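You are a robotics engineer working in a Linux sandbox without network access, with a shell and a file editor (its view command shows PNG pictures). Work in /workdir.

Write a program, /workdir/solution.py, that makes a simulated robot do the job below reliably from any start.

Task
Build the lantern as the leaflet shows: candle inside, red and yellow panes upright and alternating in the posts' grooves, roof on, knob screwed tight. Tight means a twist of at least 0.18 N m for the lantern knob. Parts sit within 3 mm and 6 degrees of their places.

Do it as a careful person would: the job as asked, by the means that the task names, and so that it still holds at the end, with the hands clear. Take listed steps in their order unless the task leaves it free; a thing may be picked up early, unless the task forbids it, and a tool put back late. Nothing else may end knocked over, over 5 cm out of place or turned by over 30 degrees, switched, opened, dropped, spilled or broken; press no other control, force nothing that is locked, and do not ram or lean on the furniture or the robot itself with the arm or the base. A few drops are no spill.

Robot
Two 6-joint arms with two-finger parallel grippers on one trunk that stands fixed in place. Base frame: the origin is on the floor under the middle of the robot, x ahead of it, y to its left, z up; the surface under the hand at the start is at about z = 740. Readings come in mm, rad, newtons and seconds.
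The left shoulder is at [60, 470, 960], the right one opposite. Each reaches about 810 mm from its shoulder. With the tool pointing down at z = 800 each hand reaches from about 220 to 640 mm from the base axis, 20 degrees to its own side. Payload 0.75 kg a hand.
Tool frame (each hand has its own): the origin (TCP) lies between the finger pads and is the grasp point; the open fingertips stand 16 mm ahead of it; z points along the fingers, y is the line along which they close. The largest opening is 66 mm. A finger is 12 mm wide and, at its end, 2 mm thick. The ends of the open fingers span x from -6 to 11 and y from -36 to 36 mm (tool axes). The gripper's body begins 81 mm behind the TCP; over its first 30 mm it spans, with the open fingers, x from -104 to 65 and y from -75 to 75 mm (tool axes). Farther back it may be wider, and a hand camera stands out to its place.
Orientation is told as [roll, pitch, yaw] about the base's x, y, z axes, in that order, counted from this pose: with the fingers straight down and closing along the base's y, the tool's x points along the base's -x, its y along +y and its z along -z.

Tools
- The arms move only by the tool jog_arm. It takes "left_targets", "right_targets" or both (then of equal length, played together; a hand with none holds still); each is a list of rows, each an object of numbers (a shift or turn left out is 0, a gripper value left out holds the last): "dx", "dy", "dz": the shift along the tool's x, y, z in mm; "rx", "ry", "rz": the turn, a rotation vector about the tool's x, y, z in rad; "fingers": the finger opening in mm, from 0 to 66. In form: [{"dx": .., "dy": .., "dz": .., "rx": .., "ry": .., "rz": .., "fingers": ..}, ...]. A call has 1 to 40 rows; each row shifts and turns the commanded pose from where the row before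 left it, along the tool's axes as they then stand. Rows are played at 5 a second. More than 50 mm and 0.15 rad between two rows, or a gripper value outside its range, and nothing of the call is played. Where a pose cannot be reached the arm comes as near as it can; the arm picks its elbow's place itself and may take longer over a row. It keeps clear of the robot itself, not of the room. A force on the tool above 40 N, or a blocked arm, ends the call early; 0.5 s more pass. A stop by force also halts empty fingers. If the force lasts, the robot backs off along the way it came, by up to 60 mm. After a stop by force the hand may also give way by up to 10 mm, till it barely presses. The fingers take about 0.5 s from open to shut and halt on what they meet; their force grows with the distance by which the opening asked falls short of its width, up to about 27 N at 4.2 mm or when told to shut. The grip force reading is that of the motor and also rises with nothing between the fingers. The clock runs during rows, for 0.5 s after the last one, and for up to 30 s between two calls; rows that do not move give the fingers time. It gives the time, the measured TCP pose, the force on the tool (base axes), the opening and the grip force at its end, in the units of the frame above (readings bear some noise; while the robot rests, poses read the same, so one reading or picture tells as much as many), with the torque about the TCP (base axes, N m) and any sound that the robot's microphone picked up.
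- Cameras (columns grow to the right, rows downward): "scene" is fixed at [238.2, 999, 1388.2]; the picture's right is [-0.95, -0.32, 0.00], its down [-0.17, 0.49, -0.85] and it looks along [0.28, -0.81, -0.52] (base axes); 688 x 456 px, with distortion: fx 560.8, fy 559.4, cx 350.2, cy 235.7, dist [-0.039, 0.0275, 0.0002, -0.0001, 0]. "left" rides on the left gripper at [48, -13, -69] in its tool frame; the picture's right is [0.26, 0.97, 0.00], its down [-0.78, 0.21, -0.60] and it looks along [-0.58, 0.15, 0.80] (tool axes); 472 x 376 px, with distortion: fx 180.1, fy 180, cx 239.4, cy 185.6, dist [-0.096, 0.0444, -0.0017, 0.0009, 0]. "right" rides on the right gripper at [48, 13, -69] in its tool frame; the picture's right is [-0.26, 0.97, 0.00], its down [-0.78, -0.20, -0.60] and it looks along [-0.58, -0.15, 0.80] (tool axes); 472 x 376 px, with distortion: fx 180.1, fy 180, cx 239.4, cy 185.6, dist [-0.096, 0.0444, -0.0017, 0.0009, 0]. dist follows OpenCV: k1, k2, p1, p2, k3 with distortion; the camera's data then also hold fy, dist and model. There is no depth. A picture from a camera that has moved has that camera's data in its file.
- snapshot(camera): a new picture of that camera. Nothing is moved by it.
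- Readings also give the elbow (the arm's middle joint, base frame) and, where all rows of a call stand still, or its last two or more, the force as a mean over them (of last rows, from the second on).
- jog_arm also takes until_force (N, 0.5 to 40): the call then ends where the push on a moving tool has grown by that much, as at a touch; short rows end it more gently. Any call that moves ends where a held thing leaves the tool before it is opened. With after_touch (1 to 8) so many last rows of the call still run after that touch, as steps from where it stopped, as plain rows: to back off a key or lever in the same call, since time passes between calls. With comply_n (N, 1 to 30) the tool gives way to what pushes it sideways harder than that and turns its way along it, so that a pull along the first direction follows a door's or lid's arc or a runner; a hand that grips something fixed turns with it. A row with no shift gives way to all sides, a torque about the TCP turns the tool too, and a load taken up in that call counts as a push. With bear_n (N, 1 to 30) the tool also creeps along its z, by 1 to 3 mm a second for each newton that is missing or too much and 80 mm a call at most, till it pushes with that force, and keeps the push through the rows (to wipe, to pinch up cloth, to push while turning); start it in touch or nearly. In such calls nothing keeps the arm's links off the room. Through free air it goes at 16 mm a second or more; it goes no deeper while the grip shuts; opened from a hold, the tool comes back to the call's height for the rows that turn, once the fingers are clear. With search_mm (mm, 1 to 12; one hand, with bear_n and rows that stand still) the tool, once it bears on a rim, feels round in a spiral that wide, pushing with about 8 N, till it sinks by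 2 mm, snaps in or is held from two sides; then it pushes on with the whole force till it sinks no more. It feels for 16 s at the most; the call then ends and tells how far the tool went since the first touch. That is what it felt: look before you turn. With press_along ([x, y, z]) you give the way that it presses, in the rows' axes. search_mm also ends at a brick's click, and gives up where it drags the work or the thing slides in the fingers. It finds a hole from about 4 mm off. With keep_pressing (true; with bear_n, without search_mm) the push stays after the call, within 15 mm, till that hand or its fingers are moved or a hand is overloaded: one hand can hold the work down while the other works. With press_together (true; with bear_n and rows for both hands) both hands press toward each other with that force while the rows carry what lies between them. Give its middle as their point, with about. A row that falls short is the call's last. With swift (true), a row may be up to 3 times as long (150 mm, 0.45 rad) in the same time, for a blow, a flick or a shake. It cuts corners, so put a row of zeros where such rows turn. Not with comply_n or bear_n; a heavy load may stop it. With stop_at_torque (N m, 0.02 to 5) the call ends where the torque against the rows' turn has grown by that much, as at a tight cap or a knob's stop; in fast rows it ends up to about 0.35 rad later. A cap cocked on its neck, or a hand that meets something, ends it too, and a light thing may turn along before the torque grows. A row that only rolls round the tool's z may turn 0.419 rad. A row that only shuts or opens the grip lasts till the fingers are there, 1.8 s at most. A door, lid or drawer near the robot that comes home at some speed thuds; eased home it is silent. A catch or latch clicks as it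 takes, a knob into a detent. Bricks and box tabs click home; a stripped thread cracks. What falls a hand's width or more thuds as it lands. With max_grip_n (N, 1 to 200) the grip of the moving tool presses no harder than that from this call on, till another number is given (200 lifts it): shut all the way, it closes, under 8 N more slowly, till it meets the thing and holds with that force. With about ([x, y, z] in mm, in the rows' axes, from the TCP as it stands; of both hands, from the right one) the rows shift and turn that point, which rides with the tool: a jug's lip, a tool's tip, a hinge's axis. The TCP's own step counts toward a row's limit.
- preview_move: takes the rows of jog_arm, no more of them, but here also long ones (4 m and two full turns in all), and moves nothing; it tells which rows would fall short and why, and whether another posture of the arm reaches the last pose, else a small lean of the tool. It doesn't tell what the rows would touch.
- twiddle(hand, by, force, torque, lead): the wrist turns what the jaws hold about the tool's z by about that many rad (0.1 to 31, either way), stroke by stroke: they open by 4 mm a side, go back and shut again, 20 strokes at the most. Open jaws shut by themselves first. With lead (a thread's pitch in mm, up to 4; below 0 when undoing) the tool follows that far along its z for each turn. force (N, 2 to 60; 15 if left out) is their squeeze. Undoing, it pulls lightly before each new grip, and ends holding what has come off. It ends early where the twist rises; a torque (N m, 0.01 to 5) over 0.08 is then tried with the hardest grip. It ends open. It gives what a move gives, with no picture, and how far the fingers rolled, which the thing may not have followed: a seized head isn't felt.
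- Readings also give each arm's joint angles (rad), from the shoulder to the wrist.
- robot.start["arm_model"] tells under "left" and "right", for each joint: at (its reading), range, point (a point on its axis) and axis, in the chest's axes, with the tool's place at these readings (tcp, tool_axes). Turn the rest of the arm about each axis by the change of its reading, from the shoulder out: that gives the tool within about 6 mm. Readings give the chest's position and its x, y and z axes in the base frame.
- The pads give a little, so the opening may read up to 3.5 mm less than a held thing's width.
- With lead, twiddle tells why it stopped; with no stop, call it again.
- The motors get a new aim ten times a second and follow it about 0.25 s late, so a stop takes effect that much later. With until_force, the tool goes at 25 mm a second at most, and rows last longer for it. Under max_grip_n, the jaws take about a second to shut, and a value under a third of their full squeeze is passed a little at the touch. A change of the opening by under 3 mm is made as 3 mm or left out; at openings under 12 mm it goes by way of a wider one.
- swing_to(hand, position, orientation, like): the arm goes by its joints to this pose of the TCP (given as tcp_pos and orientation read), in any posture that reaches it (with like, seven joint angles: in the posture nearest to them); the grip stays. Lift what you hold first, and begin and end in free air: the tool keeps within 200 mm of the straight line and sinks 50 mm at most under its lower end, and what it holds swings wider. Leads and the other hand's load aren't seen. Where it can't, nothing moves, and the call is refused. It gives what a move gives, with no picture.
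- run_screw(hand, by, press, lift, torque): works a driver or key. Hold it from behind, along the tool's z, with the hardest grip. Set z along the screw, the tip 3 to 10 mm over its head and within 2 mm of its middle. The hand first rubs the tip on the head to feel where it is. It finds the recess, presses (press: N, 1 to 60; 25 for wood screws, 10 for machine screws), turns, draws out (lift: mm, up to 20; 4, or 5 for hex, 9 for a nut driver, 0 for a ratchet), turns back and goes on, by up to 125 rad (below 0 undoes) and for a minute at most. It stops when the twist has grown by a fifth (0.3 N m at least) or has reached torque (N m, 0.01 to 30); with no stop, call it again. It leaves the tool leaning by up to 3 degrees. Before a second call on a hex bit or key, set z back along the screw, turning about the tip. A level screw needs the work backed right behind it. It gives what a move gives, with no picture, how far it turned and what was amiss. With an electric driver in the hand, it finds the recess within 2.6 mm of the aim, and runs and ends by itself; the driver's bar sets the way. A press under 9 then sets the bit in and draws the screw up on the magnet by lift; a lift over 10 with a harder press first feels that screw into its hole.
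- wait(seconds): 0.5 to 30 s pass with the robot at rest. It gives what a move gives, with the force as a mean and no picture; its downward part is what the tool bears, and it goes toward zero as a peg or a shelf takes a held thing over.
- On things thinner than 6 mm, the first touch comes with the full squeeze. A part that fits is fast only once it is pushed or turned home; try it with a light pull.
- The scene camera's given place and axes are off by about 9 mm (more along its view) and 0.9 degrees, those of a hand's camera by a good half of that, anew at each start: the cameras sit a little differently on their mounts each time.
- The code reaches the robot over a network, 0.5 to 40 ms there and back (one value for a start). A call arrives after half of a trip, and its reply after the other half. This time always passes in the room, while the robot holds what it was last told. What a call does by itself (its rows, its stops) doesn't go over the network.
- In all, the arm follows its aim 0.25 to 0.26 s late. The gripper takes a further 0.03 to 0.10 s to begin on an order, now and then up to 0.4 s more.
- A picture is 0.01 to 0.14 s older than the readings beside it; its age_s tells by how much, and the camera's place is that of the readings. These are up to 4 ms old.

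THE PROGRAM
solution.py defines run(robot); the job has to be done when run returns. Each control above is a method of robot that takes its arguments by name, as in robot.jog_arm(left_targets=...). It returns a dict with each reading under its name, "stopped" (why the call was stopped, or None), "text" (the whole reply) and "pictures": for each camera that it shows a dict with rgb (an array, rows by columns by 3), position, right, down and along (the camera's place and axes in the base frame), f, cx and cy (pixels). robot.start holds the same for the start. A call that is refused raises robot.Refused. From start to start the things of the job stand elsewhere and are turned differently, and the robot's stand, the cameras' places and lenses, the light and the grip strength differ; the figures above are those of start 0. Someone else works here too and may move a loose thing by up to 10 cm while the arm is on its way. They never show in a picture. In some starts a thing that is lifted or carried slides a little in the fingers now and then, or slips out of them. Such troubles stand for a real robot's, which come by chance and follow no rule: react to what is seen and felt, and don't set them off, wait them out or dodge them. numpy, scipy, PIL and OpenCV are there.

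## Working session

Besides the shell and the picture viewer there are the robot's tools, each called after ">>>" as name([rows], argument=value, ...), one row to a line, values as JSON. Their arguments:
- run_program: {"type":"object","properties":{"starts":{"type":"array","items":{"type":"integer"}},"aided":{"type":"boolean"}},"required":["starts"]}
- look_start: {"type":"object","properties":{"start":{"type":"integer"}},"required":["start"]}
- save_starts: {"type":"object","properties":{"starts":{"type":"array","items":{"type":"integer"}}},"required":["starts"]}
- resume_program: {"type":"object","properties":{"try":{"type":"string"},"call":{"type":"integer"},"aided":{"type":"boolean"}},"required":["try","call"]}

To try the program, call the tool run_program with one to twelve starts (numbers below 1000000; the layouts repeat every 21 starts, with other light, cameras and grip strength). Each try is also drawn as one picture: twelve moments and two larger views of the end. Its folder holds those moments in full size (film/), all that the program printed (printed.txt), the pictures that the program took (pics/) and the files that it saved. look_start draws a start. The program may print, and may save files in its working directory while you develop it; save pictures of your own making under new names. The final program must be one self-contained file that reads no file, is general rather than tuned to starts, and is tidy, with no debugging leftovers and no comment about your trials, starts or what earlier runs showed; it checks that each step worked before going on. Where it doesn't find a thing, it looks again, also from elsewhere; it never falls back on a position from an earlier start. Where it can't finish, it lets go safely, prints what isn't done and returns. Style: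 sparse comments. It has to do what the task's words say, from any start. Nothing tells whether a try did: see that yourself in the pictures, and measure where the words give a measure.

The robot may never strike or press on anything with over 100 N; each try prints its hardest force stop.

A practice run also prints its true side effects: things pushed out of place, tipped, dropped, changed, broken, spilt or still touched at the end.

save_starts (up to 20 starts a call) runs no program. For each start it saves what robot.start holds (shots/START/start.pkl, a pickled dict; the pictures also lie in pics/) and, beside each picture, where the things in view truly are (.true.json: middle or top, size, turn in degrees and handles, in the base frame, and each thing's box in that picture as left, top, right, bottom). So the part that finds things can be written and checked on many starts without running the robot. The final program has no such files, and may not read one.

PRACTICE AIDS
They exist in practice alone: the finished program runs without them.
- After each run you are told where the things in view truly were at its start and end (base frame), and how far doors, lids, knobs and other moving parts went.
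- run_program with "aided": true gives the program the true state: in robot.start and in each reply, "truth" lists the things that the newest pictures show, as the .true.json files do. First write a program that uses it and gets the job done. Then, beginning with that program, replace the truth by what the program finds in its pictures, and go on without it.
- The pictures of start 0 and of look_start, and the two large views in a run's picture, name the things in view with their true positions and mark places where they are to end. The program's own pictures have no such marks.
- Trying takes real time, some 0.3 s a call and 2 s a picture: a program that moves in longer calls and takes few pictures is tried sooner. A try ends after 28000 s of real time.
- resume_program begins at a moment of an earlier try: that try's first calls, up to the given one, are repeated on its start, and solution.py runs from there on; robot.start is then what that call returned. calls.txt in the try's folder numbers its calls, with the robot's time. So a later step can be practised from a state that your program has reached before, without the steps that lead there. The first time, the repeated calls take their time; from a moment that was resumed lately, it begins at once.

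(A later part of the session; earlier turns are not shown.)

>>> run_program(starts=[6,7,8,9,10,11], aided=true)

```text
start 6: the program ran to its end; ended at 392 s after 237 calls; force stops 1, the hardest at 40 N; side effects: none; picture: runs/027_start6/film.png
truly, at the start (base frame, mm): lantern base middle [617.0, 137.0, 840.0], turned -11.0 degrees; battery candle middle [437.0, 94.0, 775.0], turned 18.0 degrees; lantern post middle [402.0, 450.0, 811.0], turned -176.0 degrees; lantern post middle [406.0, 395.0, 811.0], turned -176.0 degrees; lantern post middle [410.0, 340.0, 811.0], turned -176.0 degrees; lantern post middle [452.0, 454.0, 811.0], turned -176.0 degrees; lantern post middle [456.0, 399.0, 811.0], turned -176.0 degrees; lantern post middle [460.0, 344.0, 811.0], turned -176.0 degrees; yellow lantern pane middle [415.0, -123.0, 802.0], turned -82.0 degrees; red lantern pane middle [428.0, -215.0, 802.0], turned -82.0 degrees; yellow lantern pane middle [441.0, -307.0, 802.0], turned -82.0 degrees; red lantern pane middle [479.0, -114.0, 802.0], turned -82.0 degrees; yellow lantern pane middle [491.0, -207.0, 802.0], turned -82.0 degrees; red lantern pane middle [504.0, -299.0, 802.0], turned -82.0 degrees; lantern roof middle [715.0, 462.0, 768.0], turned 167.0 degrees; lantern knob middle [432.0, 18.0, 754.0], turned -30.0 degrees
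truly, at the end (base frame, mm): lantern base middle [522.0, 202.0, 840.0], turned 42.0 degrees; battery candle middle [522.0, 201.0, 805.0], turned -111.0 degrees; lantern post middle [402.0, 450.0, 811.0], turned -176.0 degrees; lantern post middle [406.0, 395.0, 811.0], turned -176.0 degrees; lantern post middle [410.0, 340.0, 811.0], turned -176.0 degrees; lantern post middle [452.0, 454.0, 811.0], turned -176.0 degrees; lantern post middle [456.0, 399.0, 811.0], turned -176.0 degrees; lantern post middle [591.0, 180.0, 817.0], turned -19.0 degrees; yellow lantern pane middle [415.0, -123.0, 802.0], turned -82.0 degrees; red lantern pane middle [428.0, -215.0, 802.0], turned -82.0 degrees; yellow lantern pane middle [441.0, -307.0, 802.0], turned -82.0 degrees; red lantern pane middle [479.0, -114.0, 802.0], turned -82.0 degrees; yellow lantern pane middle [491.0, -207.0, 802.0], turned -82.0 degrees; red lantern pane middle [504.0, -299.0, 802.0], turned -82.0 degrees; lantern roof middle [715.0, 462.0, 768.0], turned 167.0 degrees; lantern knob middle [432.0, 18.0, 754.0], turned -30.0 degrees
  TROUBLE 229 the pane rack is not where it was @watch
  TROUBLE 235 the pane rack is not where it was @watch
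Not done: posts, panes, roof, knob, tightening; the pane rack is not where it was.
END n=237 t=391.8 cpu=75

start 7: the program ran to its end; ended at 406 s after 182 calls; force stops 0; side effects: none; picture: runs/027_start7/film.png
truly, at the start (base frame, mm): lantern base middle [632.0, -113.0, 840.0], turned 81.0 degrees; battery candle middle [342.0, -133.0, 775.0], turned 167.0 degrees; lantern post middle [359.0, 394.0, 811.0], turned 176.0 degrees; lantern post middle [355.0, 339.0, 811.0], turned 176.0 degrees; lantern post middle [352.0, 284.0, 811.0], turned 176.0 degrees; lantern post middle [409.0, 390.0, 811.0], turned 176.0 degrees; lantern post middle [405.0, 335.0, 811.0], turned 176.0 degrees; lantern post middle [402.0, 280.0, 811.0], turned 176.0 degrees; yellow lantern pane middle [404.0, -50.0, 802.0], turned -92.0 degrees; red lantern pane middle [401.0, -143.0, 802.0], turned -92.0 degrees; yellow lantern pane middle [399.0, -236.0, 802.0], turned -92.0 degrees; red lantern pane middle [468.0, -52.0, 802.0], turned -92.0 degrees; yellow lantern pane middle [465.0, -145.0, 802.0], turned -92.0 degrees; red lantern pane middle [463.0, -238.0, 802.0], turned -92.0 degrees; lantern roof middle [606.0, 158.0, 768.0], turned -103.0 degrees; lantern knob middle [595.0, -351.0, 754.0], turned 68.0 degrees
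truly, at the end (base frame, mm): lantern base middle [379.0, 127.0, 840.0], turned 90.0 degrees; battery candle middle [379.0, 127.0, 805.0], turned -111.0 degrees; lantern post middle [459.0, 318.0, 803.0], turned 90.0 degrees; lantern post middle [441.0, 91.0, 817.0], turned -30.0 degrees; lantern post middle [442.0, 163.0, 817.0], turned 30.0 degrees; lantern post middle [405.0, 335.0, 811.0], turned 176.0 degrees; lantern post middle [379.0, 56.0, 817.0], turned -90.0 degrees; yellow lantern pane middle [404.0, -50.0, 802.0], turned -92.0 degrees; red lantern pane middle [401.0, -143.0, 802.0], turned -92.0 degrees; yellow lantern pane middle [399.0, -236.0, 802.0], turned -92.0 degrees; red lantern pane middle [468.0, -52.0, 802.0], turned -92.0 degrees; yellow lantern pane middle [465.0, -145.0, 802.0], turned -92.0 degrees; red lantern pane middle [463.0, -238.0, 802.0], turned -92.0 degrees; lantern roof middle [606.0, 158.0, 768.0], turned -103.0 degrees; lantern knob middle [595.0, -351.0, 754.0], turned 68.0 degrees; post holder middle [380.0, 337.0, 752.0], turned -94.0 degrees
  TROUBLE 179 no search yet @recover/recover/find
  TROUBLE 180 no search yet @recover/recover/find
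Not done: posts, panes, roof, knob, tightening; no search yet.
END n=182 t=405.5 cpu=62

start 8: the program ran to its end; ended at 1221 s after 606 calls; force stops 3, the hardest at 40 N; side effects: none; picture: runs/027_start8/film.png
truly, at the start (base frame, mm): lantern base middle [614.0, 88.0, 840.0], turned 76.0 degrees; battery candle middle [466.0, 112.0, 775.0], turned 41.0 degrees; lantern post middle [392.0, 338.0, 811.0], turned -180.0 degrees; lantern post middle [392.0, 283.0, 811.0], turned -180.0 degrees; lantern post middle [392.0, 228.0, 811.0], turned -180.0 degrees; lantern post middle [442.0, 338.0, 811.0], turned -180.0 degrees; lantern post middle [442.0, 283.0, 811.0], turned -180.0 degrees; lantern post middle [442.0, 228.0, 811.0], turned -180.0 degrees; yellow lantern pane middle [469.0, -148.0, 802.0], turned -73.0 degrees; red lantern pane middle [497.0, -237.0, 802.0], turned -73.0 degrees; yellow lantern pane middle [525.0, -325.0, 802.0], turned -73.0 degrees; red lantern pane middle [530.0, -129.0, 802.0], turned -73.0 degrees; yellow lantern pane middle [558.0, -217.0, 802.0], turned -73.0 degrees; red lantern pane middle [586.0, -306.0, 802.0], turned -73.0 degrees; lantern roof middle [622.0, 402.0, 768.0], turned 5.0 degrees; lantern knob middle [417.0, -14.0, 754.0], turned -67.0 degrees
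truly, at the end (base frame, mm): lantern roof middle [414.0, 492.0, 900.0], turned 60.0 degrees; lantern knob middle [413.0, 492.0, 948.0], turned -112.0 degrees; post holder middle [417.0, 283.0, 752.0], turned -90.0 degrees
  TROUBLE 50 the left arm was stopped: stopped in row 5 (left hand): the force on the tool passed its limit at
  TROUBLE 54 the left arm was stopped: stopped in row 5 (left hand): the force on the tool passed its limit at
  TROUBLE 56 the candle is not where it was @watch
END n=606 t=1220.5 cpu=143

start 9: the program ran to its end; ended at 1245 s after 576 calls; force stops 8, the hardest at 40 N; side effects: none; picture: runs/027_start9/film.png
truly, at the start (base frame, mm): lantern base middle [578.0, -15.0, 840.0], turned -110.0 degrees; battery candle middle [721.0, -214.0, 775.0], turned -169.0 degrees; lantern post middle [500.0, 284.0, 811.0], turned 180.0 degrees; lantern post middle [500.0, 229.0, 811.0], turned 180.0 degrees; lantern post middle [500.0, 174.0, 811.0], turned 180.0 degrees; lantern post middle [550.0, 283.0, 811.0], turned 180.0 degrees; lantern post middle [550.0, 228.0, 811.0], turned 180.0 degrees; lantern post middle [550.0, 173.0, 811.0], turned 180.0 degrees; yellow lantern pane middle [500.0, -228.0, 802.0], turned -94.0 degrees; red lantern pane middle [493.0, -321.0, 802.0], turned -94.0 degrees; yellow lantern pane middle [486.0, -414.0, 802.0], turned -94.0 degrees; red lantern pane middle [564.0, -233.0, 802.0], turned -94.0 degrees; yellow lantern pane middle [557.0, -325.0, 802.0], turned -94.0 degrees; red lantern pane middle [550.0, -418.0, 802.0], turned -94.0 degrees; lantern roof middle [714.0, 258.0, 768.0], turned -83.0 degrees; lantern knob middle [646.0, -256.0, 754.0], turned -55.0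 degrees
truly, at the end (base frame, mm): lantern base middle [542.0, 442.0, 840.0], turned -21.0 degrees; lantern post middle [487.0, 397.0, 817.0], turned -141.0 degrees; lantern post middle [476.0, 467.0, 817.0], turned 157.0 degrees; red lantern pane middle [481.0, 432.0, 824.0], turned 99.0 degrees; lantern roof middle [542.0, 442.0, 904.0], turned -78.0 degrees; lantern knob middle [646.0, -256.0, 754.0], turned -55.0 degrees; pane holder middle [524.0, -323.0, 751.0], turned -94.0 degrees
  TROUBLE 569 the base is not where it was @watch
  TROUBLE 575 the base is not where it was @watch
Not done: knob, tightening; the base is not where it was.
END n=576 t=1245.5 cpu=202

start 10: the program ran to its end; ended at 1079 s after 403 calls; force stops 0; side effects: none; picture: runs/027_start10/film.png
truly, at the start (base frame, mm): lantern base middle [557.0, 245.0, 840.0], turned -25.0 degrees; battery candle middle [630.0, -112.0, 775.0], turned -23.0 degrees; lantern post middle [341.0, 548.0, 811.0], turned 177.0 degrees; lantern post middle [339.0, 493.0, 811.0], turned 177.0 degrees; lantern post middle [336.0, 438.0, 811.0], turned 177.0 degrees; lantern post middle [391.0, 545.0, 811.0], turned 177.0 degrees; lantern post middle [389.0, 490.0, 811.0], turned 177.0 degrees; lantern post middle [386.0, 435.0, 811.0], turned 177.0 degrees; yellow lantern pane middle [393.0, -48.0, 802.0], turned -88.0 degrees; red lantern pane middle [397.0, -141.0, 802.0], turned -88.0 degrees; yellow lantern pane middle [400.0, -234.0, 802.0], turned -88.0 degrees; red lantern pane middle [457.0, -45.0, 802.0], turned -88.0 degrees; yellow lantern pane middle [460.0, -138.0, 802.0], turned -88.0 degrees; red lantern pane middle [464.0, -231.0, 802.0], turned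 -88.0 degrees; lantern roof middle [570.0, 497.0, 768.0], turned -173.0 degrees; lantern knob middle [482.0, 46.0, 754.0], turned -175.0 degrees
truly, at the end (base frame, mm): lantern base middle [463.0, 259.0, 840.0], turned 150.0 degrees; battery candle middle [374.0, 80.0, 756.0], turned 173.0 degrees; lantern post middle [341.0, 548.0, 811.0], turned 177.0 degrees; lantern post middle [339.0, 493.0, 811.0], turned 177.0 degrees; lantern post middle [336.0, 438.0, 811.0], turned 177.0 degrees; lantern post middle [391.0, 545.0, 811.0], turned 177.0 degrees; lantern post middle [389.0, 490.0, 811.0], turned 177.0 degrees; lantern post middle [386.0, 435.0, 811.0], turned 177.0 degrees; yellow lantern pane middle [393.0, -48.0, 802.0], turned -88.0 degrees; red lantern pane middle [394.0, -141.0, 802.0], turned -88.0 degrees; yellow lantern pane middle [400.0, -233.0, 802.0], turned -88.0 degrees; red lantern pane middle [465.0, -45.0, 802.0], turned -88.0 degrees; yellow lantern pane middle [460.0, -138.0, 802.0], turned -88.0 degrees; red lantern pane middle [464.0, -231.0, 802.0], turned -88.0 degrees; lantern roof middle [570.0, 497.0, 768.0], turned -173.0 degrees; lantern knob middle [336.0, 108.0, 755.0], turned 45.0 degrees
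  TROUBLE 379 the candle cannot be found @recover/recover/find
  TROUBLE 401 the candle cannot be found @recover/recover/find
Not done: candle, posts, panes, roof, knob, tightening; the candle cannot be found.
END n=403 t=1078.8 cpu=291

start 11: the program ran to its end; ended at 1194 s after 588 calls; force stops 0; side effects: none; picture: runs/027_start11/film.png
truly, at the start (base frame, mm): lantern base middle [527.0, 123.0, 840.0], turned 177.0 degrees; battery candle middle [382.0, -131.0, 775.0], turned -89.0 degrees; lantern post middle [400.0, 403.0, 811.0], turned 178.0 degrees; lantern post middle [398.0, 348.0, 811.0], turned 178.0 degrees; lantern post middle [396.0, 293.0, 811.0], turned 178.0 degrees; lantern post middle [450.0, 401.0, 811.0], turned 178.0 degrees; lantern post middle [448.0, 346.0, 811.0], turned 178.0 degrees; lantern post middle [446.0, 291.0, 811.0], turned 178.0 degrees; yellow lantern pane middle [500.0, -96.0, 802.0], turned -104.0 degrees; red lantern pane middle [478.0, -187.0, 802.0], turned -104.0 degrees; yellow lantern pane middle [456.0, -277.0, 802.0], turned -104.0 degrees; red lantern pane middle [562.0, -112.0, 802.0], turned -104.0 degrees; yellow lantern pane middle [540.0, -202.0, 802.0], turned -104.0 degrees; red lantern pane middle [518.0, -292.0, 802.0], turned -104.0 degrees; lantern roof middle [608.0, 379.0, 768.0], turned -93.0 degrees; lantern knob middle [707.0, -224.0, 754.0], turned 29.0 degrees
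truly, at the end (base frame, mm): lantern base middle [435.0, 135.0, 840.0], turned 140.0 degrees; lantern post middle [367.0, 110.0, 817.0], turned -160.0 degrees; lantern post middle [490.0, 89.0, 817.0], turned -37.0 degrees; lantern post middle [423.0, 64.0, 817.0], turned -100.0 degrees; yellow lantern pane middle [395.0, 87.0, 824.0], turned -40.0 degrees; red lantern pane middle [457.0, 76.0, 824.0], turned 21.0 degrees; lantern roof middle [435.0, 135.0, 900.0], turned -99.0 degrees; lantern knob middle [435.0, 135.0, 948.0], turned -144.0 degrees; post holder middle [423.0, 347.0, 752.0], turned -92.0 degrees
END n=588 t=1194.0 cpu=160
```

```bash
cd /workdir && cat > dev/brief.sh <<'EOF'
#!/bin/bash
# brief.sh RUN : events of a run
grep -n "TROUBLE\|STOP\|REACH\|^site\|fetch \(base\|candle\|knob\|roof\)\|confirm\|torques\|Not done" /workdir/runs/$1/out.txt | sed 's/stopped in row/row/; s/the force on the tool passed.*/force/; s/the torque grew.*/torque/; s/is not where it was/lost/' | cut -c1-${2:-130} | awk -v m=${3:-16} 'NR<=m'
EOF
chmod +x dev/brief.sh; for s in 6 7 8 9 10 11; do echo == $s; dev/brief.sh 027_start$s 125 $([ $s = 9 ] && echo 22 || echo 11); done
```

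```text
== 6
9:site [515. 208.] cost 4.7 now inf []
10:fetch base 0.7 l-45 [515. 208. 740.]
13:  TROUBLE 37 the base lost @arrange/shift/fetch/take/sight/sight
18:site [525. 198.] cost 5.3 now inf []
19:fetch base 1.7 l-60 [525. 198. 740.]
23:   STOP 56 jog_arm row 8 (left hand): force
24:  TROUBLE 56 the left arm was stopped: row 8 (left hand): force
27:site [525. 198.] cost 5.0 now inf []
28:fetch base 0.5 l-60 [525. 198. 740.]
33:site [523. 201.] cost -2.7 now 3.3 []
36:fetch candle 1.2 l-48 [523. 201. 769.]
== 7
9:site [379. 133.] cost 3.8 now inf []
10:fetch base 1.7 r-45 [379. 133. 740.]
14:site [376. 133.] cost -5.7 now 0.3 []
17:fetch candle 1.5 r54 [376. 133. 769.]
74:   STOP 166 jog_arm row 33 (left hand): the held thing left the tool; the commanded pose is now the measured one
75:  TROUBLE 166 the post 0 lost @mount_post/fit/insert/push_home/inspect/go/moved
76:  TROUBLE 167 no search yet @recover/recover/find
77:  TROUBLE 168 no search yet @recover/recover/find
78:  TROUBLE 169 no search yet @recover/recover/find
79:  TROUBLE 170 no search yet @recover/recover/find
80:  TROUBLE 171 no search yet @recover/recover/find
== 8
9:site [415. 492.] cost 4.8 now inf []
10:fetch base 0.6 l-45 [415. 492. 740.]
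14:   STOP 46 jog_arm row 10 (left hand): force
15:  TROUBLE 46 the left arm was stopped: row 10 (left hand): force
18:site [415. 492.] cost 4.5 now inf []
19:fetch base 0.2 l-45 [415. 492. 740.]
20:   STOP 50 jog_arm row 5 (left hand): force
21:  TROUBLE 50 the left arm was stopped: row 5 (left hand): force
24:site [415. 492.] cost 4.4 now inf []
25:fetch base 0.2 l-45 [415. 492. 740.]
26:   STOP 54 jog_arm row 5 (left hand): force
== 9
9:site [535. 431.] cost 6.0 now inf []
10:fetch base 1.4 l-45 [535. 431. 740.]
16:   STOP 49 jog_arm row 7 (left hand): force
17:  TROUBLE 49 the left arm was stopped: row 7 (left hand): force
20:site [535. 431.] cost 5.7 now inf []
21:fetch base 0.3 l-45 [535. 431. 740.]
22:   STOP 53 jog_arm row 6 (left hand): force
23:  TROUBLE 53 the left arm was stopped: row 6 (left hand): force
26:site [535. 431.] cost 5.6 now inf []
27:fetch base 0.3 l-45 [535. 431. 740.]
28:   STOP 57 jog_arm row 6 (left hand): force
29:  TROUBLE 57 the left arm was stopped: row 6 (left hand): force
32:site [535. 431.] cost 5.5 now inf []
33:fetch base 0.3 l-45 [535. 431. 740.]
34:   STOP 61 jog_arm row 7 (left hand): force
35:  TROUBLE 61 the left arm was stopped: row 7 (left hand): force
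38:site [535. 431.] cost 5.4 now inf []
39:fetch base 0.3 l-45 [535. 431. 740.]
40:   STOP 65 jog_arm row 8 (left hand): force
41:  TROUBLE 65 the left arm was stopped: row 8 (left hand): force
44:site [535. 431.] cost 5.3 now inf []
45:fetch base 0.3 l-45 [535. 431. 740.]
== 10
9:site [464. 264.] cost 0.7 now 3.0 []
10:fetch base 0.4 l-30 [464. 264. 740.]
14:site [461. 262.] cost -3.4 now 0.1 ['knob']
15:fetch knob 2.3 l-90 [345.  92. 754.]
19:site [460. 260.] cost -5.9 now 0.1 []
22:fetch candle 10.4 r-25>l72 [460. 260. 769.]
25:   STOP 94 jog_arm row 5 (left hand): the held thing left the tool; the commanded pose is now the measured one
26:  TROUBLE 94 the right arm was stopped: row 5 (left hand): the held thing left the tool; the commanded pose is now the mea
37:  TROUBLE 116 the candle cannot be found @recover/recover/find
48:  TROUBLE 137 the candle cannot be found @recover/recover/find
59:  TROUBLE 159 the candle cannot be found @recover/recover/find
== 11
9:site [436. 127.] cost 2.3 now inf []
10:fetch base 0.5 l-30 [436. 127. 740.]
18:site [436. 131.] cost -4.7 now 1.3 []
21:fetch candle 1.5 l-48 [436. 131. 769.]
230:fetch roof 0.0 l0 [434. 131. 872.]
240:fetch knob 7.0 r130>l0 [435. 131. 934.]
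263:   STOP 558 jog_arm row 3 (left hand): torque
265:   torques [0.22 0.23 0.24 0.29 0.36 0.37 0.38 0.39 0.41 0.45 0.46 0.4  0.35 0.39 0.32 0.19 0.26 0.26 0.33 0.4 ] 33.1
```

```bash
cd /workdir; wc -l src/*.py; ls runs | tail -20; ls dev
```

```text
   209 src/a_geom.py
    53 src/b_shapes.py
   328 src/c_vision.py
   243 src/d_arm.py
   165 src/e_space.py
   193 src/f_cell.py
   273 src/f_find.py
   165 src/g_plans.py
   161 src/h_skills.py
   324 src/i_job.py
  2114 total
024_start17
024_start19
025_start0
025_start1
025_start2
025_start3
025_start4
025_start5
026_start0
026_start1
026_start2
026_start3
026_start4
026_start5
027_start10
027_start11
027_start6
027_start7
027_start8
027_start9
__pycache__
an.py
an1.py
an10.py
an11.py
an2.py
an3.py
an4.py
an5.py
an6.py
an7.py
an8.py
an9.py
brief.sh
build.py
cc.py
cv1.py
cv2_.py
cv3.py
cv4.py
cv5.py
data.py
dbg.py
dc.py
dc2.py
dc3.py
dr.py
ed.py
err1.py
err2.py
err3.py
fing.py
fing2.py
fing3.py
fr1.py
fr2.py
fr3.py
g1.py
g2.py
g3.py
g4.py
g5.py
geo0.py
geo1.py
geo2.py
ins.py
jr.py
kin.py
lantern.py
lay.py
m5.py
mock.py
mont.py
moved.py
plot.py
probe.py
rp.py
sv.py
sv2.py
t1.py
tr.py
vis.py
```

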